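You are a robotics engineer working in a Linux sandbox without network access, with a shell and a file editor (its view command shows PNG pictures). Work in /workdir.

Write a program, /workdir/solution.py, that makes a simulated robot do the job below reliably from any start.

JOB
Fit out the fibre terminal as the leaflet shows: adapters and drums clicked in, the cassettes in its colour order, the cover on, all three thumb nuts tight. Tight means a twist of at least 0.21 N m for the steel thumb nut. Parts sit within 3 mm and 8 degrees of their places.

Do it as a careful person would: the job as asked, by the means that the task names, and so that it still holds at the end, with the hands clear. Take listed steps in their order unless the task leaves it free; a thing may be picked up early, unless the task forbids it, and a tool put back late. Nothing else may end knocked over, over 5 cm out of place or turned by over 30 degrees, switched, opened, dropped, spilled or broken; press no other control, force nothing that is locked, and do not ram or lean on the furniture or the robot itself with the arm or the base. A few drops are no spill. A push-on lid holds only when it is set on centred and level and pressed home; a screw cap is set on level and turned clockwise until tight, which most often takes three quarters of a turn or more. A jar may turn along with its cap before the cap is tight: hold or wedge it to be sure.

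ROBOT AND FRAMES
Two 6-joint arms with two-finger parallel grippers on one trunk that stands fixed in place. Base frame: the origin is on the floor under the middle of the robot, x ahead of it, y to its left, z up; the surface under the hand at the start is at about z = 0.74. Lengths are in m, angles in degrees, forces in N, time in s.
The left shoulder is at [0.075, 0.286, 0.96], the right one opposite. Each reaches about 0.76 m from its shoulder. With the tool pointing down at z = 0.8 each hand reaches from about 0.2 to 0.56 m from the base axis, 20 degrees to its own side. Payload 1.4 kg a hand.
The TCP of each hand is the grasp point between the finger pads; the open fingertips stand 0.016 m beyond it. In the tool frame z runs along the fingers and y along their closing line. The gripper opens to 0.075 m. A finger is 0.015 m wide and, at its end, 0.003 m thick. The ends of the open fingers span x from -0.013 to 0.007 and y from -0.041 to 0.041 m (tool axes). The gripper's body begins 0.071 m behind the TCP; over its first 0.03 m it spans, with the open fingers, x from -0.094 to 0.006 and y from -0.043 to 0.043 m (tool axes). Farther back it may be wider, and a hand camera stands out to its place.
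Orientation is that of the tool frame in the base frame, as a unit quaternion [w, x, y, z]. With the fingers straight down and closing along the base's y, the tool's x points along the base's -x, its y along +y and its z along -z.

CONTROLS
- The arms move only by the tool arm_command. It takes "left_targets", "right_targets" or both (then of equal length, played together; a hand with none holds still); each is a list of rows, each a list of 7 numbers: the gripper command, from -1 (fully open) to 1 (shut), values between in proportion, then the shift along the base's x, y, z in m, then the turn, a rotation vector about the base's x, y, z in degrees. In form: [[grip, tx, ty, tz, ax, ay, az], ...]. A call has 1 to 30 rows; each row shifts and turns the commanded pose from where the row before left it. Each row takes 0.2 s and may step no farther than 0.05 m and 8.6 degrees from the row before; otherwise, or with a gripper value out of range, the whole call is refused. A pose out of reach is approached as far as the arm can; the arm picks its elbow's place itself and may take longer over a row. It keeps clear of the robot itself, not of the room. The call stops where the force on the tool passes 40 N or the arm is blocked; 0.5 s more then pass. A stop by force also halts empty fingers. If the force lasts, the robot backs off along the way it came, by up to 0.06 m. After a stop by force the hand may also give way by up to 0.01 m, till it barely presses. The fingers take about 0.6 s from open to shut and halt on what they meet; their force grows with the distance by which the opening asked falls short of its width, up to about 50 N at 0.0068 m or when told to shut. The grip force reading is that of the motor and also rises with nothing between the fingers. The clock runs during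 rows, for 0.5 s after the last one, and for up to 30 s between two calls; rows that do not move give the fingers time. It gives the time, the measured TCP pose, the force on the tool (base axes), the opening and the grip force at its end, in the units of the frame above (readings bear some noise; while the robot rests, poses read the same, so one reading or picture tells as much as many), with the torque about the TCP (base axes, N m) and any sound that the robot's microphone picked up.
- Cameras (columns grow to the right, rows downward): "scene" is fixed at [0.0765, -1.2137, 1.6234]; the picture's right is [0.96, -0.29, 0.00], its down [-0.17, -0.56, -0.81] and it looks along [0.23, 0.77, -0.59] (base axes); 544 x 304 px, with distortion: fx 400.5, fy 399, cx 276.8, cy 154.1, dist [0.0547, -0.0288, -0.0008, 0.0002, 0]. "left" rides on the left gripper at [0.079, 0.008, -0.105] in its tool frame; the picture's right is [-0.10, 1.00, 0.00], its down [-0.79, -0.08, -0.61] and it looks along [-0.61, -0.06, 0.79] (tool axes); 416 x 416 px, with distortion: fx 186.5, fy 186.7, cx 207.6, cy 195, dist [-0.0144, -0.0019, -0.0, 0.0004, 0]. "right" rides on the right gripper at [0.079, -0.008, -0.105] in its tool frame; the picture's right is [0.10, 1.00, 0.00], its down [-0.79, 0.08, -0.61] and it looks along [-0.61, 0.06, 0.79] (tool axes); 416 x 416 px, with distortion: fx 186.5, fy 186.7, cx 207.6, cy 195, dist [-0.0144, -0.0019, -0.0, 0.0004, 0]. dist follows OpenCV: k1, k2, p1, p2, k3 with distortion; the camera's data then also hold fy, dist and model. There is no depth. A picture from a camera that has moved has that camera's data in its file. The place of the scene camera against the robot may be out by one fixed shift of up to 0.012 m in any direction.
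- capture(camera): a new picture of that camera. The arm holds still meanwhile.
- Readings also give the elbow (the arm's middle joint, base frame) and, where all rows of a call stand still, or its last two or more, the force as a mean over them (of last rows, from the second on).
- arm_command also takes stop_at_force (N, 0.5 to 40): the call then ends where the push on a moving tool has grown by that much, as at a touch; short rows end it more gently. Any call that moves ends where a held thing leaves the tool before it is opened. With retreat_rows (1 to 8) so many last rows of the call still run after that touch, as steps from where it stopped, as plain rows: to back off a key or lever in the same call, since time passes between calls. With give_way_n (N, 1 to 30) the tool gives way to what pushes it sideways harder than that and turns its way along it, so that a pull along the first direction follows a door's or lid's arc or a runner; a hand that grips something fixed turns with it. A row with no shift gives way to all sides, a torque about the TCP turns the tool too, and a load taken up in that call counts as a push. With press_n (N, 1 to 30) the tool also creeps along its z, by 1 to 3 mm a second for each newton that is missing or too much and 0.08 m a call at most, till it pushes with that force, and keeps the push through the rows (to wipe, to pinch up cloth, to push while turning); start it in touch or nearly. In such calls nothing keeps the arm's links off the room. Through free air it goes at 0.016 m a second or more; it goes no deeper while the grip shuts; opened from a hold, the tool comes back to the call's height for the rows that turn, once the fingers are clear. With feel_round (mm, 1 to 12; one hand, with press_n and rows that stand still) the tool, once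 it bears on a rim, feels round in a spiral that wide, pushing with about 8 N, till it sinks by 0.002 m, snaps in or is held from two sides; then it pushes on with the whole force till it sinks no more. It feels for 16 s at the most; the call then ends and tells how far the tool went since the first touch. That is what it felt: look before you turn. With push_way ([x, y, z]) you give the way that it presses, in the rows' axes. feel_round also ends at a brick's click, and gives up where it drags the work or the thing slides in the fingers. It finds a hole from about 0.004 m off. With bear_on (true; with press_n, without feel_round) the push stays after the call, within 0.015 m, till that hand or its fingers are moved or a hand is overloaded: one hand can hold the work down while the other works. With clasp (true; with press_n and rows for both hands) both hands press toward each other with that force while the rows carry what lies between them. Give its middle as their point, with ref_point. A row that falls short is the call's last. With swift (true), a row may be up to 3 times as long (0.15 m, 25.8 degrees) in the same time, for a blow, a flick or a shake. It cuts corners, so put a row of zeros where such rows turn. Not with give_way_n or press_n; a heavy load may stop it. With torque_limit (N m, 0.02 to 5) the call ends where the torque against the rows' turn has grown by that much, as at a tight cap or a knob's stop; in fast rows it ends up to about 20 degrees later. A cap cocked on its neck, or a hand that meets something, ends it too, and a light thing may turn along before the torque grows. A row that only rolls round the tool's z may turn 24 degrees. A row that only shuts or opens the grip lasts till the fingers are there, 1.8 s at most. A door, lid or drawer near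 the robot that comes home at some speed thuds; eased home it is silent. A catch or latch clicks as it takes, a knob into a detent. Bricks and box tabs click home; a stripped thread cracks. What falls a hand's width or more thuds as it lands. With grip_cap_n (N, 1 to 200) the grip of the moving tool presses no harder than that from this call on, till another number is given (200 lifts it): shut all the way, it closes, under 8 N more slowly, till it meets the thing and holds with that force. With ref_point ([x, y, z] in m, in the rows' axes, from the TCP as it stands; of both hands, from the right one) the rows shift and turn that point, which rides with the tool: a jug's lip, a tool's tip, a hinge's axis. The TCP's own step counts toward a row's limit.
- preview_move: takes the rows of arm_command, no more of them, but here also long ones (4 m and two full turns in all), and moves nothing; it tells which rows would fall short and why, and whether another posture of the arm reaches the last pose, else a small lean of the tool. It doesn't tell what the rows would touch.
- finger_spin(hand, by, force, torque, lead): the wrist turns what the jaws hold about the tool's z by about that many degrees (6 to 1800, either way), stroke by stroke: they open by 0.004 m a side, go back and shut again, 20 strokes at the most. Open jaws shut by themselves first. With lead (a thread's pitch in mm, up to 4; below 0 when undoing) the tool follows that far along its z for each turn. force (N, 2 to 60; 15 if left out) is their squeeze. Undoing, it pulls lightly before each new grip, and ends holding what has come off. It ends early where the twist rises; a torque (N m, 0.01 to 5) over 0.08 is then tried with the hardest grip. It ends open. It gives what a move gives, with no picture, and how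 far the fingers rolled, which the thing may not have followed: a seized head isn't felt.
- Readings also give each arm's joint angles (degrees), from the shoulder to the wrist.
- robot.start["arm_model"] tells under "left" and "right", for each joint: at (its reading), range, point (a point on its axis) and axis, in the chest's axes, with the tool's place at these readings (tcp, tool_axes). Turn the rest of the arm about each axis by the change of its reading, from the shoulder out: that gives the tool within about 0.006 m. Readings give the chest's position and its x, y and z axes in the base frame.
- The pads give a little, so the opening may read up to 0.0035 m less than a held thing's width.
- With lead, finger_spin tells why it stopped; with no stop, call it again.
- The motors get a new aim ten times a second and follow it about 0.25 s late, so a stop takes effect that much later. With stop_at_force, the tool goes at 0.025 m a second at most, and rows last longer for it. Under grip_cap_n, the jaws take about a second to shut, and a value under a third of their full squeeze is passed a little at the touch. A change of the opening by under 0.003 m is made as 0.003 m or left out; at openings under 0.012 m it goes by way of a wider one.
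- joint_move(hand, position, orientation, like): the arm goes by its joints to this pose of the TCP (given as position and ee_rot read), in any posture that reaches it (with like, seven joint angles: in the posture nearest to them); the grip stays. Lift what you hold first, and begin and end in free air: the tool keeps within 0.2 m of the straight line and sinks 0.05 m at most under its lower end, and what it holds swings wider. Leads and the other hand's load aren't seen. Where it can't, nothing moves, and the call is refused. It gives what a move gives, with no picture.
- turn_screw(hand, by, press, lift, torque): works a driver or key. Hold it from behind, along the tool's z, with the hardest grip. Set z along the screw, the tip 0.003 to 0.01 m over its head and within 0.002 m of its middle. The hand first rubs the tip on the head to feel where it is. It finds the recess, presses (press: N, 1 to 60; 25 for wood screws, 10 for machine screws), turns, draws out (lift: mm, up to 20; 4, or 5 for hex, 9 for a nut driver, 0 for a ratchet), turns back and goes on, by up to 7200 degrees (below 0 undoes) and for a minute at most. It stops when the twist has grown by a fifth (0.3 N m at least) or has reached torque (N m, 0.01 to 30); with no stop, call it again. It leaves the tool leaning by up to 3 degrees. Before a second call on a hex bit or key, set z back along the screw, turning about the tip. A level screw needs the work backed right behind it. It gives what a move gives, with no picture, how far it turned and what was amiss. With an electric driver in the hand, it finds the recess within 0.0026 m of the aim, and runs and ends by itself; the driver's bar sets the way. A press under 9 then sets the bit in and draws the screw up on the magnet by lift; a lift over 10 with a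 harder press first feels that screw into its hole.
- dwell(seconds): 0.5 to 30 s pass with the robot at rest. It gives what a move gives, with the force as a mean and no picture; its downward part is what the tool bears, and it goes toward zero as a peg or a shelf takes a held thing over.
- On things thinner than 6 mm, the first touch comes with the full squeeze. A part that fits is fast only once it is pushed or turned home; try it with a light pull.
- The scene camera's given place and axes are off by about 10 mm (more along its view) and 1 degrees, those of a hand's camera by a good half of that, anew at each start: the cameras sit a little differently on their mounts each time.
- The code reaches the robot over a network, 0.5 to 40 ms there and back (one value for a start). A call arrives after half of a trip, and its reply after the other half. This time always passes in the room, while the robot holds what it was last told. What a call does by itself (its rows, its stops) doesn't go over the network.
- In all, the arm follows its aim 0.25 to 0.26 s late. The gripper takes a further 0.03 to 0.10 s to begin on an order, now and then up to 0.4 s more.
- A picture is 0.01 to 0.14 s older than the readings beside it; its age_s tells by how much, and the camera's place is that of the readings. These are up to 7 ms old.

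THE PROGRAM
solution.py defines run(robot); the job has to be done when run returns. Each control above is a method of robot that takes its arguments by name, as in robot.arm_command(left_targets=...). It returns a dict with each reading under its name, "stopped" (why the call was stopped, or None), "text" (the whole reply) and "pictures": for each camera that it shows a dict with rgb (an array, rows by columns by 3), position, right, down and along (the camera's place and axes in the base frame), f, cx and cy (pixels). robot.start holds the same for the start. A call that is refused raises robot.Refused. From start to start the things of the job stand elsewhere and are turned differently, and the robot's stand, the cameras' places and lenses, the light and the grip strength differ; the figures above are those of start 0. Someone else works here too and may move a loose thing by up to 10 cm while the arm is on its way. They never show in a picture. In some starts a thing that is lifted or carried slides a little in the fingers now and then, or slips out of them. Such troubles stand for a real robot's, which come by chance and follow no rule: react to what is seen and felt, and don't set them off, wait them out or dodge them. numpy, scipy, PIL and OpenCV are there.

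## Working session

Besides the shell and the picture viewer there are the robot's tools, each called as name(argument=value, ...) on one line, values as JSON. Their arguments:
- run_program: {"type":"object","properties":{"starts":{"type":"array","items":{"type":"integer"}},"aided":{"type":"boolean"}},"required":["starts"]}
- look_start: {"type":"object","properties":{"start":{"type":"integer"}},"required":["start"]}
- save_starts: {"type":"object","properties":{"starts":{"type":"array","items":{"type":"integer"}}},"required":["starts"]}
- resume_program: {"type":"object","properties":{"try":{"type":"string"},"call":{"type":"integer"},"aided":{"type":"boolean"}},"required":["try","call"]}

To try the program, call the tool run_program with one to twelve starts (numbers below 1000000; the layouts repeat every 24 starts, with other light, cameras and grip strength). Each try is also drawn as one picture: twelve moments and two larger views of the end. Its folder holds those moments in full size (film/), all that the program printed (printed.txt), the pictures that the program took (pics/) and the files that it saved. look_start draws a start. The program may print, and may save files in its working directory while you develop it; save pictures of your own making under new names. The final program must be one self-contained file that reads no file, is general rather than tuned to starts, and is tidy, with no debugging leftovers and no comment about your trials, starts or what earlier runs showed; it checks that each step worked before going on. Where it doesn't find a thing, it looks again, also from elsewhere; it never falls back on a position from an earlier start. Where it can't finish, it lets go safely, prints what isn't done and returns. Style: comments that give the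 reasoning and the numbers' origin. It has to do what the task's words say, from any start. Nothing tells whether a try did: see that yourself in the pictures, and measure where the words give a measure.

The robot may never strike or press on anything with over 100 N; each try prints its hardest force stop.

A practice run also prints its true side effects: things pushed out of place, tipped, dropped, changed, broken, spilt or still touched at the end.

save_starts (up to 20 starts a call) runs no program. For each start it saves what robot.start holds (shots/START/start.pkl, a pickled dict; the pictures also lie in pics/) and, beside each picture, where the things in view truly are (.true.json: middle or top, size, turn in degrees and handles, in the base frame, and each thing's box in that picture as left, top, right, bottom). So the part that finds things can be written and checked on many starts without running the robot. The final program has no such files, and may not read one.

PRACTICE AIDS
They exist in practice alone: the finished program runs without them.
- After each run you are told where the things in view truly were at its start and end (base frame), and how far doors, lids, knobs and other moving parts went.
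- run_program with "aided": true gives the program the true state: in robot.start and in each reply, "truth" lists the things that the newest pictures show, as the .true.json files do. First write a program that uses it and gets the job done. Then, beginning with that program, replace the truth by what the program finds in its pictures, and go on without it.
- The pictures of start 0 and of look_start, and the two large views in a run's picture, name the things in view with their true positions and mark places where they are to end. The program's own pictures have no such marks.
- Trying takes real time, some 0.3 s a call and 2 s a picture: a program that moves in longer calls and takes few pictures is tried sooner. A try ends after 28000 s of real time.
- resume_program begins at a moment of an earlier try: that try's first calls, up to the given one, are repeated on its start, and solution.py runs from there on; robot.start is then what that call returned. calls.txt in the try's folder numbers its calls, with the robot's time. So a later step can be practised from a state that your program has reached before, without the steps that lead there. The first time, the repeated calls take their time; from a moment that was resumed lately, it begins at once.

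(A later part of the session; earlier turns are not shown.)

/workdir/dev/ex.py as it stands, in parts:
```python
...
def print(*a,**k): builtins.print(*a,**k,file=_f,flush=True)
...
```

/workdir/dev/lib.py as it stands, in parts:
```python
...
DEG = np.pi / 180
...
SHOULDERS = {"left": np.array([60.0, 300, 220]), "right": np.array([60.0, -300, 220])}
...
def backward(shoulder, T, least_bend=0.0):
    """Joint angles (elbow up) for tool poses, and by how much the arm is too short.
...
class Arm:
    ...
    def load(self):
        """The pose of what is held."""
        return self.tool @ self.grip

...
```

View /workdir/v/a.png

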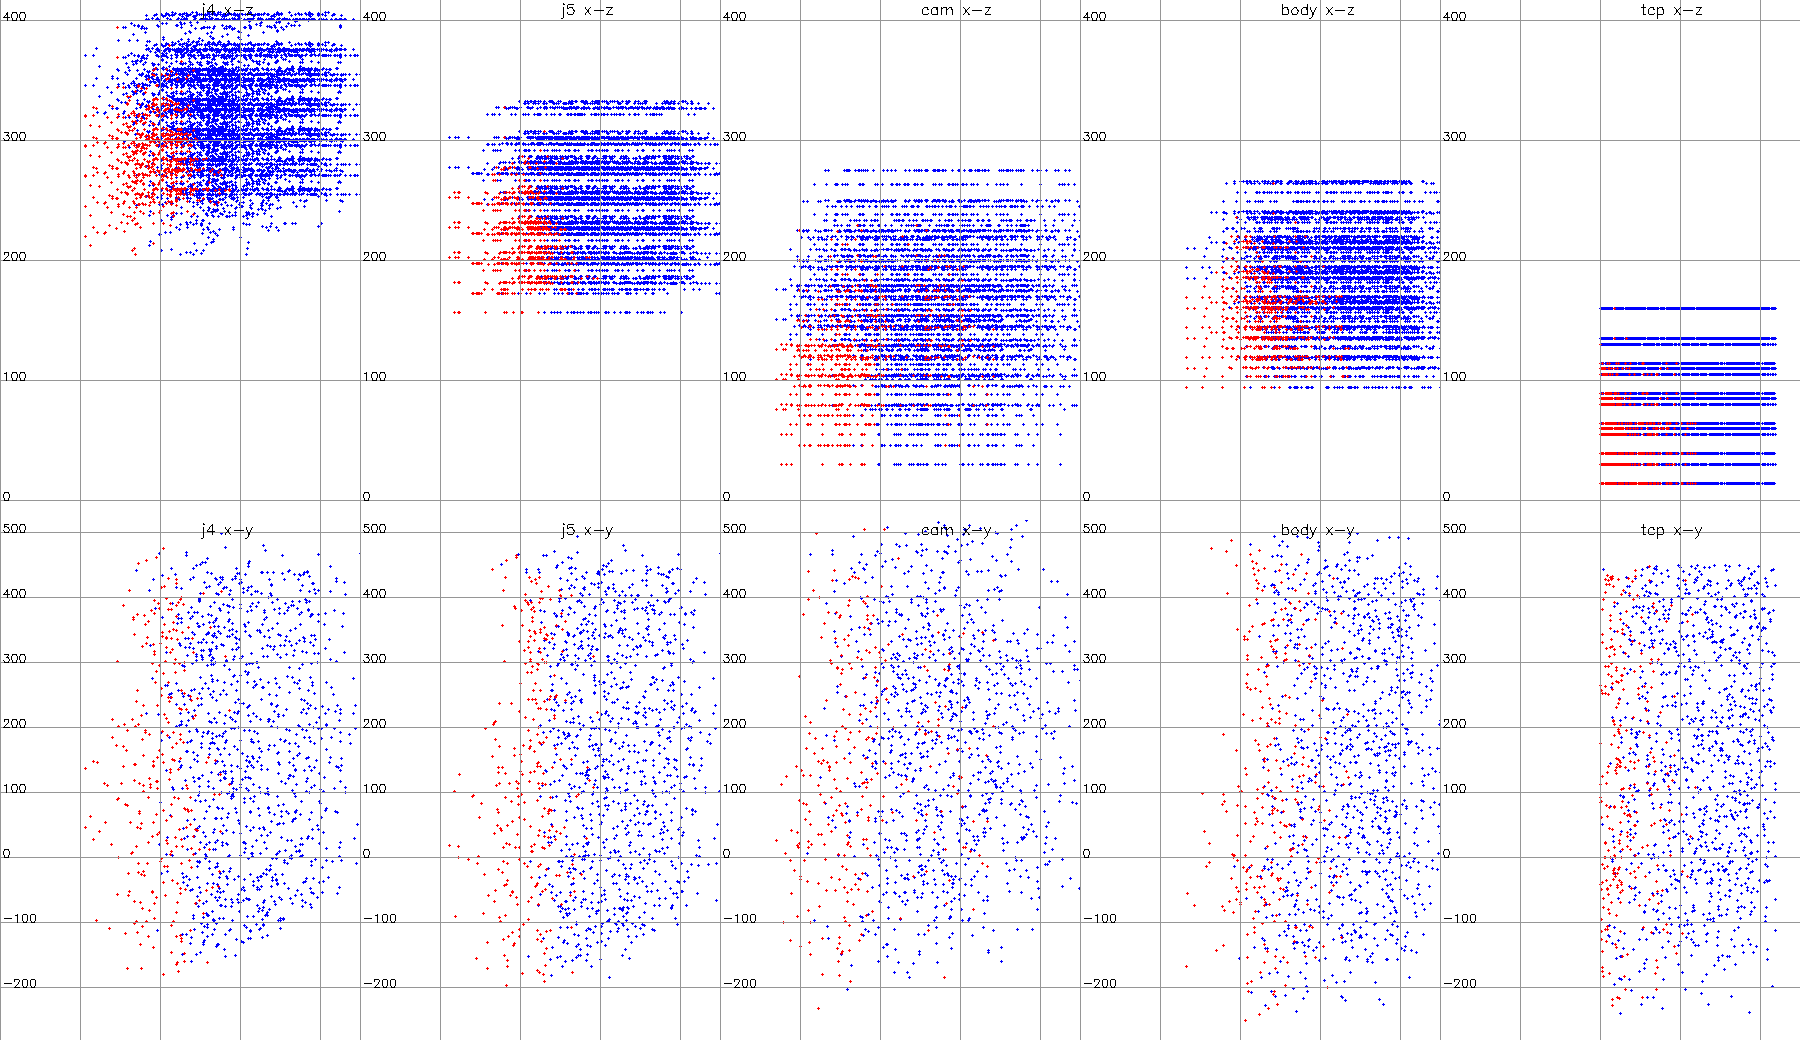

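```bash
cd /workdir/dev; cat > t40.py <<'E'
from lib import *; import pickle
from scipy.optimize import minimize
D,F,bad=pickle.load(open('body.pkl','rb')); T=np.array([d[1] for d in D]); side=np.array([np.sign(SHOULDERS[d[0]][1]) for d in D])
def room(p,T=T):
    X,Z,Y=p[:3]; s=p[3:].reshape(-1,4); out=[]
    for x,y,z,r in s:
        for sy in (1,-1):
            P=T[:,:3,:3]@np.array([x,sy*y,z])+T[:,:3,3]; g=np.c_[P[:,0]-X,P[:,2]-Z,abs(P[:,1])-Y]
            out.append(np.linalg.norm(np.maximum(g,0),axis=1)+np.minimum(g.max(1),0)-r)
    return np.min(out,0)
p0=np.array([160,165,400, 79,8,-115,30, -44,0,-150,60, -44,30,-85,50, -44,0,-200,50.])
def loss(p,w): return np.logaddexp(0,np.where(bad,1,-1)*room(p)/w).sum()+((p-p0)**2).sum()/40**2
p=p0
for w in (6,3,2): p=minimize(loss,p,args=(w,),method='L-BFGS-B').x; r=room(p); print(p[:3],p[3:].reshape(-1,4),((r>0)&bad).sum(),((r<0)&~bad).sum(),np.sort(r[bad])[-10:],np.sort(r[~bad])[:10])
E
OMP_NUM_THREADS=1 python t40.py
```

```text
[133.4 100.9 402. ] [[  84.6   -8.  -127.9   41.8]
 [ -44.     0.1 -150.    60.4]
 [ -25.7   14.1  -57.9   87.9]
 [ -44.     0.  -200.    50. ]] 95 59 [28.5 30.9 33.7 34.8 36.1 36.1 43.5 47.9 49.9 56.5] [-12.2 -12.  -10.5  -9.7  -9.4  -8.9  -6.8  -6.   -6.   -6. ]
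[136.5  99.1 401.6] [[  88.9   -9.3 -124.8   37.9]
 [ -44.     0.1 -150.    60.3]
 [ -23.2   12.3  -51.8   85.9]
 [ -44.     0.  -200.    50. ]] 78 69 [25.4 28.1 30.9 31.5 32.3 33.3 40.3 43.8 46.8 53.6] [-13.6 -13.4 -12.3 -12.  -11.  -10.3  -8.9  -8.5  -7.2  -6.3]
[137.5  98.2 401.3] [[  89.4   -9.2 -123.5   37.4]
 [ -44.     0.1 -150.    60.3]
 [ -22.4   12.   -49.4   84.8]
 [ -44.     0.  -200.    50. ]] 79 73 [25.1 27.6 30.3 30.7 31.5 32.7 39.7 42.8 46.1 53. ] [-13.9 -13.6 -12.6 -12.4 -11.2 -10.5  -9.5  -8.5  -7.6  -6.5]
```

```bash
cd /workdir/dev; cat > t40.py <<'E'
from lib import *; import pickle
from scipy.optimize import minimize
D,F,bad=pickle.load(open('body.pkl','rb')); T=np.array([d[1] for d in D]); side=np.array([np.sign(SHOULDERS[d[0]][1]) for d in D])
# only trust: good rows, and the first bad row of each descent
first=np.r_[True,~bad[:-1]]|(np.arange(len(bad))%5==0); keep=~bad|first
T,bad,side=T[keep],bad[keep],side[keep]; print(bad.sum())
def room(p,T=T):
    X,Z,Y=p[:3]; s=p[3:].reshape(-1,4); out=[]
    for x,y,z,r in s:
        for sy in (1,-1):
            P=T[:,:3,:3]@np.array([x,sy*y,z])+T[:,:3,3]; g=np.c_[P[:,0]-X,P[:,2]-Z,abs(P[:,1])-Y]
            out.append(np.linalg.norm(np.maximum(g,0),axis=1)+np.minimum(g.max(1),0)-r)
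    return np.min(out,0)
for Z0 in (100,140):
  p0=np.array([140,Z0,400, 85,8,-120,40, -44,0,-150,70, -44,30,-85,70, -80,30,-85,50, -44,0,-200,70.])
  def loss(p,w): return np.logaddexp(0,np.where(bad,1,-1)*room(p)/w).sum()+((p-p0)**2).sum()/60**2
  p=p0
  for w in (8,4,2): p=minimize(loss,p,args=(w,),method='L-BFGS-B').x
  r=room(p); print(p[:3],p[3:].reshape(-1,4),((r>0)&bad).sum(),((r<0)&~bad).sum(),np.sort(r[bad])[-10:],np.sort(r[~bad])[:10])
for i in np.flatnonzero(bad)[np.argsort(r[bad])[-8:]]: print(r[i].round(),T[i,:3,3],'x',T[i,:3,0],'z',T[i,:3,2],backward(SHOULDERS['left' if side[i]>0 else 'right'],T[i])[0]/DEG)
E
OMP_NUM_THREADS=1 python t40.py
```

```text
297
[145.3 102.5 411.7] [[  91.3    4.  -120.5   28.8]
 [ -45.3    0.  -150.4   68.2]
 [ -11.1   24.7  -31.4   56.8]
 [ -79.3   50.3  -53.3   33.6]
 [ -44.     0.  -200.    70. ]] 44 31 [ 6.3  8.3  8.4  9.4 13.1 27.4 39.6 42.6 43.3 52.7] [-8.2 -8.2 -7.3 -5.9 -5.3 -4.7 -4.6 -4.  -3.7 -3.5]
[145.4 102.7 411.7] [[  91.2    4.  -120.6   28.7]
 [ -45.3    0.  -150.3   68.1]
 [ -11.1   24.7  -31.5   56.7]
 [ -79.4   50.3  -53.5   33.5]
 [ -44.    -0.  -200.    70. ]] 44 31 [ 6.3  8.3  8.4  9.4 13.1 27.4 39.6 42.6 43.3 52.6] [-8.2 -8.2 -7.3 -5.9 -5.2 -4.7 -4.6 -4.  -3.7 -3.5]
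8.0 [ 267.3 -383.9   64. ] x [-0.5  0.7 -0.6] z [ 0.3 -0.5 -0.8] [-11.5  -9.5 161.8   0.9  23.3  38. ]
9.0 [ 264.6 -262.1  105. ] x [-0.3  0.6 -0.8] z [ 0.4 -0.6 -0.7] [ 38.   -1.9 146.   42.9  48.6  99.2]
13.0 [200.6 175.  130. ] x [ 0.3  0.7 -0.6] z [-0.2 -0.5 -0.8] [-23.3 -14.4 144.1  51.3  35.   91.8]
27.0 [228.6 345.2 110. ] x [-0.8 -0.6 -0.1] z [ 0.1  0.1 -1. ] [ 17.2 -12.2 145.4  39.3  -2.6 -19. ]
40.0 [237.8 342.1 114. ] x [-0.9 -0.4 -0.3] z [ 0.3  0.1 -1. ] [ 13.2 -19.2 149.4  34.   -2.3  -8. ]
43.0 [ 233.  -356.2  135. ] x [-0.8  0.6 -0.3] z [ 0.2 -0.2 -1. ] [-17.6 -21.7 145.6  40.9   5.2  18.3]
43.0 [ 232.3 -313.5  114. ] x [-1.   0.2 -0.1] z [ 0.1 -0.  -1. ] [ -4.9 -13.  144.9  40.1   0.5   3.8]
53.0 [218.7 313.  160. ] x [-0.8 -0.2 -0.5] z [ 0.5  0.1 -0.9] [  0.9 -44.3 151.6  45.6  -7.2 -13.7]
```

```bash
cd /workdir; wc -l src/*; cat build; cat src/a_base.py src/b_shapes.py
```

```text
   187 src/a_base.py
   103 src/b_shapes.py
   232 src/c_parts.py
   306 src/d_vision.py
   202 src/e_arm.py
   336 src/f_bench.py
   363 src/g_hands.py
   431 src/h_plan.py
  2160 total
#!/bin/bash
# dev/lib.py: all parts with the debug lines; final.py: without them
cd /workdir; (echo "import sys; sys.path.insert(0,'/workdir/dev'); from devtools import DEV"; cat src/[a-z]_*.py) > dev/lib.py
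cat src/[a-z]_*.py | grep -v '#dbg' > final.py
"""Fit out the fibre terminal in the order of its leaflet.

The arms are soft and their readings are several degrees off, so every part is
measured with a hand camera against the fingers and against the housing, by
fitting the edges of a small solid model. The last millimetre is left to the
arm's own give. Where a seat or a part is out of comfortable reach, the
housing or the part is first slid or passed to a better place.

Lengths are in mm and angles in radians unless a name or a table says degrees.
Axes are those of the robot's base, with z counted from the table top.
"""
import itertools
from collections import Counter, defaultdict, namedtuple

import cv2
import numpy as np
from scipy.optimize import least_squares
from scipy.sparse import csgraph, csr_matrix
from scipy.spatial.transform import Rotation

TABLE = np.array([0.0, 0.0, 740.0])  # the table top in the base frame
DEG = np.pi / 180
UP = np.array([0.0, 0.0, 1.0])


class Trouble(Exception):
    """A step did not work out; the caller may look again and retry."""


# ---------------------------------------------------------------- geometry

def rot(axis, angle):
    """Turn about x, y or z (0, 1, 2); angle may be an array."""
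    angle = np.asarray(angle, float)
    i, j = (axis + 1) % 3, (axis + 2) % 3
    R = np.zeros(angle.shape + (3, 3))
    R[..., axis, axis] = 1
    R[..., i, i] = R[..., j, j] = np.cos(angle)
    R[..., j, i] = np.sin(angle)
    R[..., i, j] = -np.sin(angle)
    return R


def rot_by(vector):
    return cv2.Rodrigues(np.asarray(vector, float))[0]


def rot_vector(R):
    return Rotation.from_matrix(R).as_rotvec()


def frame(p=(0, 0, 0), R=np.eye(3)):
    """Pose matrix, or a stack of them."""
    p = np.asarray(p, float)
    T = np.zeros(np.broadcast_shapes(p.shape[:-1], R.shape[:-2]) + (4, 4))
    T[..., :3, :3], T[..., :3, 3], T[..., 3, 3] = R, p, 1
    return T


def flat(x, y, yaw=0.0, z=0.0):
    """Pose of an upright thing."""
    return frame(np.stack(np.broadcast_arrays(x, y, z), -1), rot(2, yaw))


def yaw_of(T):
    return np.arctan2(T[..., 1, 0], T[..., 0, 0])


def levelled(T, z=0.0):
    return flat(T[0, 3], T[1, 3], yaw_of(T), z)


def inverse(T):
    R = np.swapaxes(T[..., :3, :3], -1, -2)
    return frame(-(R @ T[..., :3, 3:])[..., 0], R)


def apply(T, points):
    """Carry points by a pose, or a list of points by each of many poses."""
    shift = T[:3, 3] if T.ndim == 2 else T[..., None, :3, 3]
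    return np.asarray(points) @ np.swapaxes(T[..., :3, :3], -1, -2) + shift


def moved(T, shift):
    return frame(T[..., :3, 3] + shift, T[..., :3, :3])


def raised(T, height):
    return moved(T, height * UP)


def nudged(T, step):
    """T after a shift and a turn (six numbers) in its own axes."""
    return T @ frame(step[:3], rot_by(step[3:]))


def step_to(A, B):
    """The step for which nudged(A, step) is B."""
    D = inverse(A) @ B
    return np.r_[D[:3, 3], rot_vector(D[:3, :3])]


def between(A, B, share):
    return nudged(A, share * step_to(A, B))


def apart(A, B):
    """Distance of two poses in plan view."""
    return np.hypot(A[..., 0, 3] - B[..., 0, 3], A[..., 1, 3] - B[..., 1, 3])


def wrapped(angle, period=2 * np.pi):
    return (angle + period / 2) % period - period / 2


def span(half, step):
    n = int(round(half / step))
    return np.arange(-n, n + 1) * step


def mesh(*axes):
    return [a.ravel() for a in np.meshgrid(*axes, indexing="ij")]


def around(pose, shifts, turns):
    """The pose shifted along x and y and turned about its vertical, in all combinations."""
    x, y, yaw = mesh(shifts, shifts, np.multiply(turns, DEG))
    return moved(flat(x, y, yaw) @ frame(R=pose[:3, :3]), pose[:3, 3])


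def circle(count):
    """Level unit vectors all round."""
    return rot(2, np.arange(count) * 2 * np.pi / count)[..., 0]


# -------------------------------------------------------------- kinematics

# Link offsets and ranges of robot.start["arm_model"], restated with all joints
# at zero when the arm points straight up and with the right arm's senses.
SHOULDERS = {"left": np.array([60.0, 300, 220]), "right": np.array([60.0, -300, 220])}
AXES = (2, 1, 1, 1, 0, 2)
LINKS = np.array([[0, 0, 0], [20, 0, 0], [0, 0, 264], [-60, 0, 245], [0, 0, 74], [0, 0, 0]])
WRIST_TO_TCP = np.array([44, 0, 166.3])
UPPER_ARM, FOREARM, STRAIGHT_ELBOW = 264, np.hypot(60, 245), np.arctan2(60, 245)
RANGES = np.array([[-148, 148], [-88, 118], [2, 175], [-88, 88], [-88, 88], [-118, 118]]) * DEG


def forward(shoulder, q):
    """Tool pose at joint angles q, and its Jacobian (shift rows, then turn rows)."""
    R, p, axes, pivots = np.eye(3), shoulder, [], []
    for angle, axis, link in zip(q, AXES, LINKS):
        p = p + R @ link
        axes.append(R[:, axis])
        pivots.append(p)
        R = R @ rot(axis, angle)
    p = p + R @ WRIST_TO_TCP
    return frame(p, R), np.vstack([np.cross(axes, p - np.array(pivots)).T, np.transpose(axes)])


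def backward(shoulder, T, least_bend=0.0):
    """Joint angles (elbow up) for tool poses, and by how much the arm is too short.

    Out of reach, the wrist stays on the line from the shoulder to its place.
    """
    R = T[..., :3, :3]
    wrist = T[..., :3, 3] - R @ WRIST_TO_TCP - shoulder
    swing = np.arctan2(wrist[..., 1], wrist[..., 0])
    M = rot(2, -swing) @ R
    pitch = np.arctan2(M[..., 0, 2], M[..., 2, 2]) % (2 * np.pi)
    out = np.hypot(wrist[..., 0], wrist[..., 1]) - LINKS[1, 0] - LINKS[4, 2] * np.sin(pitch)
    up = wrist[..., 2] - LINKS[4, 2] * np.cos(pitch)
    cosine = (out ** 2 + up ** 2 - UPPER_ARM ** 2 - FOREARM ** 2) / (2 * UPPER_ARM * FOREARM)
    bend = np.maximum(np.arccos(np.clip(cosine, -1, 1)), least_bend)
    lift = np.arctan2(out, up) - np.arctan2(FOREARM * np.sin(bend), UPPER_ARM + FOREARM * np.cos(bend))
    elbow = bend + STRAIGHT_ELBOW
    q = np.stack([swing, lift, elbow, pitch - lift - elbow, -np.arcsin(np.clip(M[..., 1, 2], -1, 1)),
                  np.arctan2(M[..., 1, 0], M[..., 1, 1])], -1)
    return q, np.hypot(out, up) - UPPER_ARM - FOREARM


def pointing(yaw, tilt, roll=0.0):
    """Tool axes with the fingers down, then tipped by tilt towards the heading yaw.

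    Without roll the jaws close level and across that heading, and the camera is
    on the side that the fingers point away from.
    """
    return rot(2, yaw) @ rot(1, -np.asarray(tilt)) @ rot(2, roll) @ np.diag([-1.0, 1, -1])


# ------------------------------------------------------------------ shapes

class Shape:
    """A solid of boxes (x0, x1, y0, y1, z0, z1) and upright tubes (x, y, outer radius,
    inner radius, z0, z1), with painted lines (start, end) and points along its edges."""

    def __init__(self, boxes=(), tubes=(), lines=(), spacing=1.5):
        self.boxes = np.sort(np.array(boxes, float).reshape(-1, 3, 2), 2)
        self.tubes = np.array(tubes, float).reshape(-1, 6)
        self.spacing = spacing
        runs = []
        for box, axis in itertools.product(self.boxes, range(3)):
            for corner in itertools.product(*[b[:1] if i == axis else b for i, b in enumerate(box)]):
                runs.append(self._run(corner, corner + np.ptp(box[axis]) * np.eye(3)[axis]))
        for x, y, outer, inner, z0, z1 in self.tubes:
            for r, z in itertools.product([r for r in (outer, inner) if r], (z0, z1)):
                a = np.linspace(0, 2 * np.pi, max(8, int(2 * np.pi * r / spacing)), endpoint=False)
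                c, s = np.cos(a), np.sin(a)
                runs.append(np.c_[x + r * c, y + r * s, 0 * a + z, -s, c, 0 * a])
        runs = [r[self._is_corner(r)] for r in runs]
        self.runs = runs + [self._run(*ends) for ends in np.array(lines, float).reshape(-1, 2, 3)]
        points = np.vstack(self.runs)[:, :3]
        self.low, self.high = points.min(0), points.max(0)
        self.radius = np.hypot(points[:, 0], points[:, 1]).max()

    def _run(self, a, b):
        """Rows of (point, direction) along a straight edge."""
        a, way = np.array(a), np.subtract(b, a)
        length = np.linalg.norm(way)
        n = max(2, round(length / self.spacing))
        return np.c_[a + np.outer((np.arange(n) + 0.5) / n, way), np.tile(way / length, (n, 1))]

    def _is_corner(self, run):
        """An edge shows where one or three of the four quarters round it are solid."""
        u = np.where(abs(run[:, 5:]) > 0.9, [1.0, 0, 0], UP)
        v = np.cross(run[:, 3:], u)
        solid = sum(self.distance(run[:, :3] + a * u + b * v) < 0 for a in (-0.2, 0.2) for b in (-0.2, 0.2))
        return solid % 2 == 1

    def distance(self, points):
        """How far points lie outside the solid (inside: below zero)."""
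        p = points[..., None, :]
        nearest = np.full(points.shape[:-1], np.inf)
        if len(self.boxes):
            gaps = np.maximum(self.boxes[..., 0] - p, p - self.boxes[..., 1])
            outside = np.sqrt((np.maximum(gaps, 0) ** 2).sum(-1))
            nearest = (outside + np.minimum(gaps.max(-1), 0)).min(-1)
        if len(self.tubes):
            x, y, outer, inner, z0, z1 = self.tubes.T
            r = np.hypot(p[..., 0] - x, p[..., 1] - y)
            a = np.maximum(r - outer, np.where(inner > 0, inner - r, -np.inf))
            b = np.maximum(z0 - p[..., 2], p[..., 2] - z1)
            outside = np.hypot(np.maximum(a, 0), np.maximum(b, 0))
            nearest = np.minimum(nearest, (outside + np.minimum(np.maximum(a, b), 0)).min(-1))
        return nearest

    def hides(self, eye, points, grow=-0.1):
        """Which points the solid, grown by so much, hides from the eye."""
        way = points - eye
        way = np.where(abs(way) < 1e-6, 1e-6, way)
        a = (self.boxes[..., 0] - grow - eye) / way[:, None]
        b = (self.boxes[..., 1] + grow - eye) / way[:, None]
        hidden = (np.maximum(np.minimum(a, b).max(2), 0) < np.minimum(np.maximum(a, b).min(2), 1)).any(1)
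        _, _, outer, inner, z0, z1 = self.tubes.T
        off = eye[:2] - self.tubes[:, :2]
        A, B, C = (way[:, :2] ** 2).sum(1)[:, None], way[:, :2] @ off.T, (off ** 2).sum(1)
        root = np.sqrt(np.maximum(B * B - A * (C - (outer + grow) ** 2), 0))
        a, b = (z0 - grow - eye[2]) / way[:, 2:], (z1 + grow - eye[2]) / way[:, 2:]
        enter = np.maximum(np.maximum((-B - root) / A, np.minimum(a, b)), 0)
        leave = np.minimum(np.minimum((-B + root) / A, np.maximum(a, b)), 1)
        widest = np.maximum(C + 2 * B * enter + A * enter ** 2, C + 2 * B * leave + A * leave ** 2)
        bore = np.where(inner > 0, np.maximum(inner - grow, 0), 0)
        return hidden | ((enter < leave) & (widest > bore ** 2)).any(1)

    def edges(self, eye):
        """Points, directions and run numbers of the edges and outlines that the eye sees."""
        runs = list(self.runs)
        for x, y, r, _, z0, z1 in self.tubes:
            towards = np.arctan2(eye[1] - y, eye[0] - x)
            aside = np.arccos(min(1, r / np.hypot(eye[0] - x, eye[1] - y)))
            for a in (towards - aside, towards + aside):
                foot = np.array([x + r * np.cos(a), y + r * np.sin(a), 0])
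                runs.append(self._run(foot + z0 * UP, foot + z1 * UP))
        rows = np.vstack(runs)
        number = np.repeat(np.arange(len(runs)), [len(r) for r in runs])
        seen = ~self.hides(eye, rows[:, :3])
        return rows[seen, :3], rows[seen, 3:], number[seen]


def mirrored(box, x=True, y=True):
    """A box and its mirror images across x = 0 and y = 0."""
    return [np.multiply(box, [a, a, b, b, 1, 1]) for a in (1, -1)[:1 + x] for b in (1, -1)[:1 + y]]


def shifted(boxes, x, y):
    return [np.add(box, [x, x, y, y, 0, 0]) for box in boxes]


def rectangle(x, y, z):
    corners = [(-x, -y, z), (x, -y, z), (x, y, z), (-x, y, z)]
    return list(zip(corners, corners[1:] + corners[:1]))
```

```bash
cd /workdir; cat src/c_parts.py
```

```text
# All sizes below were measured in close pictures of the hand cameras. A part's
# origin is the middle of its underside, with x along its longer side.

SLOTS = [(-75.8, 6.7)] + [(-44.3 + 37.9 * i, 13.2) for i in range(4)]  # middle, half width
RAIL_Y, STACK, CRADLE, MIDDLE_ROW, POST_X, NOTCHES = -55, (-55, 47), (62, 47), -8, 113, (-70, 0, 70)
HALF_X, HALF_Y, WALL, RIM, FLOOR = 130, 105, 3.4, 32.8, 3.1
LID = 33.6  # the cover's top, over its own rim
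HANDLE = (-34.5, 34.5, -6.7, 6.7, LID, 57.3)
FINGERTIPS = np.array([[-6.5, 0, 16], [6.5, 0, 16]])  # the ends of a finger's edge, in tool axes


def housing_solids():
    """Boxes and tubes of the housing without its floor; -y is the notched front."""
    inner_x, inner_y = HALF_X - WALL, HALF_Y - WALL
    boxes = mirrored((inner_x, HALF_X, -HALF_Y, HALF_Y, FLOOR, RIM), y=False)
    boxes += [(-inner_x, inner_x, inner_y, HALF_Y, FLOOR, RIM), (-inner_x, inner_x, -HALF_Y, -inner_y, FLOOR, 11)]
    ends = [-inner_x] + [x + side for x in NOTCHES for side in (-11, 11)] + [inner_x]
    boxes += [(a, b, -HALF_Y, -inner_y, 11, RIM) for a, b in zip(ends[::2], ends[1::2])]
    rail = [(-94, 94, -8, 8, FLOOR, 17)]
    ends = [-94] + [x + side * half for x, half in SLOTS for side in (-1, 1)] + [94]
    for a, b in zip(ends[::2], ends[1::2]):
        rail += mirrored((a, b, 1.7, 8, 17, 24), x=False)
    cradle = [(-36, 36, -20, 20, FLOOR, 9)] + mirrored((40.4, 44.8, -16, 16, FLOOR, 15.5), y=False)
    cradle += mirrored((30, 40, 25.3, 30, FLOOR, 15.7))
    tubes = [(*STACK, 2.7, 0, FLOOR, 46.6), (0, MIDDLE_ROW, 14.6, 11.6, FLOOR, 9)]
    for side in (-1, 1):
        tubes += [(STACK[0] + side * 38, STACK[1], 2.7, 0, FLOOR, 42.8), (side * 62, MIDDLE_ROW, 4.8, 0, FLOOR, 18.5),
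                  (side * POST_X, 0, 8, 0, FLOOR, 63), (side * POST_X, 0, 2.7, 0, 63, 74)]
    return boxes + shifted(rail, 0, RAIL_Y) + shifted(cradle, *CRADLE), tubes


def adapter_shape(half, caps):
    boxes = [(-half, half, -13.7, 13.7, 0, 9)] + mirrored((half, half + 4.7, -1.5, 1.5, 0, 9), y=False)
    for x in caps:
        boxes += mirrored((x - 4.4, x + 4.4, 13.7, 18.9, 1, 8), x=False)
    return Shape(boxes, lines=[((-half, y, 9), (half, y, 9)) for y in (-4.25, 4.25)], spacing=1)


def cassette_shape():
    boxes = [(-50, 50, -28, 28, 0, 4)] + mirrored((-50, 50, 25.1, 28, 4, 9), x=False)
    boxes += mirrored((47.1, 50, -25.1, 25.1, 4, 9), y=False)
    return Shape(boxes, [(0, 0, 9.2, 3.7, 4, 8.5)] + [(x, 0, 12.5, 11.1, 4, 7.5) for x in (-29, 29)])


def grommet_shape():
    return Shape([(-10.6, 10.6, -2.1, 2.1, 0, 22)] + mirrored((-14.2, 14.2, 2.1, 7.5, 0, 22), x=False), spacing=1)


def cover_lines():
    """The cover is clear, so its edges are drawn as lines that nothing of it hides."""
    label = np.array(rectangle(30, 8, LID + 0.3))
    return np.array([*rectangle(HALF_X - 0.8, HALF_Y - 0.8, LID), *label + [0, 87.4, 0], *label - [0, 87.4, 0]])


def housing_shape(closed):
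    boxes, tubes = housing_solids()
    boxes = [(-HALF_X, HALF_X, -HALF_Y, HALF_Y, 0, FLOOR), *boxes] + [np.add(HANDLE, [0, 0, 0, 0, RIM, RIM])] * closed
    return Shape(boxes, tubes, cover_lines() + RIM * UP if closed else (), spacing=2.5)


def patch(xs, ys, z):
    return np.transpose(mesh(xs, ys, [z]))


def disc(radius, z):
    return np.vstack([[0, 0, 0], circle(8) * radius / 2, circle(8) * radius]) + z * UP


# Degrees about the jaws' closing line. At 52 the camera would be as low as the fingertips.
TILTS = (-8, 0, 8, 16, 22, 28, 35, 42, 49)


class Hold:
    """A way to hold a part: across width, with the fingers ending tip above its underside.

    It has one tool pose (in the part's axes) for each heading that the part's symmetry
    makes alike. A rough hold is off the middle, or steep, and only serves to fetch the part.
    """

    def __init__(self, width, tip, tilt, headings, at=(0, 0), turn=0, rough=False):
        self.width, self.tip, self.tilt, self.turn = width, tip, tilt, turn
        self.rough = rough or tilt > 35
        R = pointing(0, tilt * DEG)
        # The middle of the pads' ends comes over the place, their lowest corner to tip.
        position = -R @ [0, 0, 11]
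        position[2] = tip - (FINGERTIPS @ R.T)[:, 2].min()
        self.headings = np.multiply(headings, DEG)
        self.pose = flat(*at, turn * DEG) @ frame(position, R)
        self.poses = flat(0, 0, self.headings) @ self.pose


class Kind:
    """A sort of thing. Its marks are points of known colour, the most telling first. Each of
    its grasps is (width, tip, place, turn), the first being the one by which it is fitted.
    Shut fingertips press it home at its button, and draw it along by one of its handles."""

    def __init__(self, name, count, shape, marks=(), grasps=(), hull=None, button=None, handles=None):
        self.name, self.count, self.shape, self.marks = name, count, shape, marks
        self.round = not len(shape.boxes)
        self.height, self.radius = shape.high[2], shape.radius
        self.button = np.array(button or (0, 0, self.height))
        self.handles = np.array(handles or [self.button])
        self.hull = hull or (shape if self.round else Shape([np.c_[shape.low, shape.high]], spacing=20))
        self.corners = np.array(list(itertools.product(*np.c_[shape.low, shape.high])))
        self.half = shape.high[:2]
        sides = [np.linspace(a, b, int(np.linalg.norm(np.subtract(b, a)) / 12) + 2) for a, b in rectangle(*self.half, 0)]
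        self.outline = circle(12) * self.radius if self.round else np.vstack(sides)
        headings = range(0, 360, 15 if self.round else 180)
        self.holds = [Hold(width, tip, tilt, headings, *place, rough=i > 0)
                      for i, (width, tip, *place) in enumerate(grasps) for tilt in TILTS]

    def beyond(self, poses, points):
        """How far, in plan view, points lie outside the footprint at each pose."""
        local = abs(apply(inverse(poses), points)[..., :2])
        if self.round:
            return np.linalg.norm(local, axis=-1) - self.radius
        x, y = np.moveaxis(local - self.half, -1, 0)
        return np.hypot(np.maximum(x, 0), np.maximum(y, 0)) + np.minimum(np.maximum(x, y), 0)


def adapter(colour, count, half, caps):
    marks = [(colour, patch(span(half - 2, 2.2), (-11, -8, 8, 11), 9)), ("pale", patch(span(half - 2, 2.2), [0], 9)),
             ("black", patch(caps, (-16.5, 16.5), 8))]
    return Kind(colour + " adapter", count, adapter_shape(half, caps), marks, [(38, 0)])


def housing():
    """It is slid by a wall: at the corners' sides, the middles, and between the notches."""
    kind = Kind("housing", 1, housing_shape(False), hull=Shape(*housing_solids(), spacing=20))
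    places = [((x, HALF_Y - WALL / 2), 0) for x in (-100, -35, 35, 100)] + [((HALF_X - WALL / 2, y), 90) for y in (-65, 65)]
    kind.holds = [Hold(WALL, 16, tilt, (0, 180), at, turn + flip)
                  for at, turn in places for flip in (0, 180) for tilt in (0, 16, 28)]
    return kind


HOUSING = housing()
SINGLE, TWIN = adapter("blue", 1, 6.4, [0]), adapter("green", 4, 12.9, [-6.4, 6.4])
SPLITTER = Kind("splitter", 1, Shape([(-40, 40, -25, 25, 0, 12)], lines=rectangle(32, 10.9, 12)),
                [("pale", patch(span(29, 9.7), (-8.5, 8.5), 12)), ("black", patch(span(36, 12), (-21, -16, 16, 21), 12))],
                [(50, 0), (50, 0, (-25, 0))], handles=[(-28, 0, 12), (28, 0, 12)])
CASSETTES = [Kind(colour + " cassette", 1, cassette_shape(), [(colour, patch(span(47, 15.7), span(25, 12.5), 7))],
                  [(56, 0), (56, 0, (-35, 0))], button=(20, 18, 4), handles=[(-29, 0, 4), (29, 0, 4)])
             for colour in ("blue", "orange", "green", "brown")]  # from the bottom up, as in the leaflet
NUT = Kind("thumb nut", 3, Shape(tubes=[(0, 0, 7, 0, 0, 5.2), (0, 0, 14, 0, 5.2, 13.5), (0, 0, 13, 0, 14.6, 15)], spacing=1),
           [("steel", disc(11, 15))], [(28, 3)], hull=Shape(tubes=[(0, 0, 14, 0, 0, 15)]))
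CAPSULE = Kind("capsule", 1, Shape(tubes=[(0, 0, 11, 0, 0, 23), (0, 0, 11.2, 0, 23, 30)], spacing=1),
               [("orange", disc(8, 30))], [(22, 12)])
DRUM = Kind("drum", 2, Shape(tubes=[(0, 0, 14.5, 0, 0, 19.4), (0, 0, 16.4, 12.1, 19.4, 22)], spacing=1),
            [("yellow", disc(14, 22))], [(32, 7), (32, 13)])
GROMMET = Kind("grommet", 3, grommet_shape(), [("black", np.transpose(mesh(span(12, 6), (-5, 5), (2, 20))))],
               [(15, 6), (15, 12, (-8, 0)), (29, 12, (0, 0), 90)])
CLOSED = housing_shape(True)
COVER = Kind("cover", 1, Shape([HANDLE], lines=[*cover_lines(), *rectangle(HALF_X, HALF_Y, 0)], spacing=2),
             [("yellow", patch(span(27, 6.75), (83, 92), LID)), ("yellow", patch(span(27, 6.75), (-83, -92), LID)),
              ("pale", patch(span(30, 10), (-3, 3), 57))],
             [(14, LID + 3)], hull=Shape([(-HALF_X, HALF_X, -HALF_Y, HALF_Y, 0, LID), HANDLE], spacing=15),
             handles=[(0, -80, LID), (0, 80, LID), (-90, 0, LID), (90, 0, LID)])
BY_HANDLE = [Hold(14, RIM + LID + 4, tilt, (0, 180)) for tilt in (0, 16, 28)]  # holds on the closed housing
KINDS = [COVER, SPLITTER, *CASSETTES, TWIN, SINGLE, DRUM, CAPSULE, GROMMET, NUT]

# What stays put: the strip that the adapters lie on, the leaflet on its easel (which leans
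# back by 25 degrees from its front, -y), and the beam that carries the arms.
STRIP = Kind("strip", 1, Shape([(-130, 130, -7, 7, 0, 8)], spacing=2), [("black", patch(span(126, 6), (-4, 4), 8))])
EASEL = Shape([(-225, 225, 0.36 * z - 85, 85, z, z + 40) for z in range(0, 320, 40)], spacing=200)
LEAFLET = Kind("leaflet", 1, EASEL, hull=EASEL)
TRUNK = Kind("trunk", 1, Shape([(-135, 135, -380, 380, 0, 165)], spacing=200))


class Seat:
    """Where a part belongs in the housing. Its underside meets the guides at the height
    entry. It is pressed home with push (N), or, without one, till it clicks."""

    def __init__(self, name, kind, x, y, z, entry, push=None):
        self.name, self.kind, self.pose, self.push = name, kind, frame([x, y, z]), push
        self.depth = entry - z
        self.thing, self.fast = None, False


def leaflet_steps():
    """The seats of steps 2 to 10 of the leaflet; within each list the order is free."""
    sides = (("left", -1), ("right", 1))
    return [
        [Seat(f"adapter {i + 1}", TWIN if i else SINGLE, x, RAIL_Y, 17, 24) for i, (x, _) in enumerate(SLOTS)],
        [Seat("splitter", SPLITTER, *CRADLE, 9, 16, 10)],
        *[[Seat(kind.name, kind, *STACK, FLOOR + 9 * i, 46, 6)] for i, kind in enumerate(CASSETTES)],
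        [Seat("stack nut", NUT, *STACK, FLOOR + 36, 46.6, 4)],
        [Seat("capsule", CAPSULE, 0, MIDDLE_ROW, FLOOR, 9, 8)]
        + [Seat(f"{name} drum", DRUM, 62 * side, MIDDLE_ROW, FLOOR, 18.5) for name, side in sides],
        [Seat(f"grommet {i + 1}", GROMMET, x, WALL / 2 - HALF_Y, 11, RIM, 12) for i, x in enumerate(NOTCHES)],
        [Seat("cover", COVER, 0, 0, RIM, 44, 14)],
        [Seat(f"{name} cover nut", NUT, POST_X * side, 0, RIM + LID, 74, 4) for name, side in sides],
    ]


# The hand, in tool axes. At these depths z a finger runs from its front face back
# to the given x and is so thick; measured in pictures of one hand by the other.
FINGER_Z = np.array([16, 6, -5, -12, -22, -31, -44, -52])
FINGER_BACK = np.array([-6.5, -16, -27, -35, -47, -62, -96, -96])
FINGER_THICK = np.array([2.8, 4.5, 6.4, 7.6, 11.7, 15.5, 21.5, 24])
FINGER_FRONT = 6.8
BODY = [(-96, 10, -48, 48, -101, -62), (-76, -12, -32, 32, -170, -101)]
# The outline of a finger as its own camera sees it: x, y beyond half the opening, z.
FINGER_OUTLINE = np.array([(-39.9, 1.9, -23), (-22.8, 0.5, -5), (-5.5, 0.3, 16), (6.5, 0.3, 16),
                           (6.5, 2.8, 16), (7, 7.4, -11.5), (7.1, 11.7, -22), (7, 19.4, -40)])
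TIP = frame([0, 0, 16])


def hand_pieces(opening):
    """Corner points of convex pieces that together make up the hand."""
    pieces = [list(itertools.product(*np.reshape(box, (3, 2)))) for box in BODY]
    for side in (-1, 1):
        levels = [[(x, side * (opening / 2 + y), z) for x in (FINGER_FRONT, back) for y in (0, thick)]
                  for z, back, thick in zip(FINGER_Z, FINGER_BACK, FINGER_THICK)]
        levels.append([(x, y, -70) for x, y, _ in levels[-1]])
        pieces += [lower + upper for lower, upper in zip(levels, levels[1:])]
    return np.array(pieces, float)


def hand_points(opening, mount):
    """Points over the hand's surface, closest together near the fingertips."""
    points = []
    for z in (16, 12, 7, 1, -6, -14, -23, -33, -44, -54):
        back, thick = (np.interp(-z, -FINGER_Z, table) for table in (FINGER_BACK, FINGER_THICK))
        for x in np.linspace(back, FINGER_FRONT, int((FINGER_FRONT - back) / (6 - z / 8)) + 2):
            points += [(x, side * (opening / 2 + y), z) for side in (-1, 1) for y in (0, thick)]
    for box in BODY:
        points += itertools.product(np.linspace(*box[:2], 5), np.linspace(*box[2:4], 5), box[5:])
    # The camera is a 20 mm cube just behind its lens, on a stick from the motor.
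    cube = apply(mount, list(itertools.product((-11, 0, 11), (-11, 0, 11), (-22, 0))))
    return np.vstack([points, cube, np.linspace((-12, 0, -120), cube.mean(0), 6)])
```

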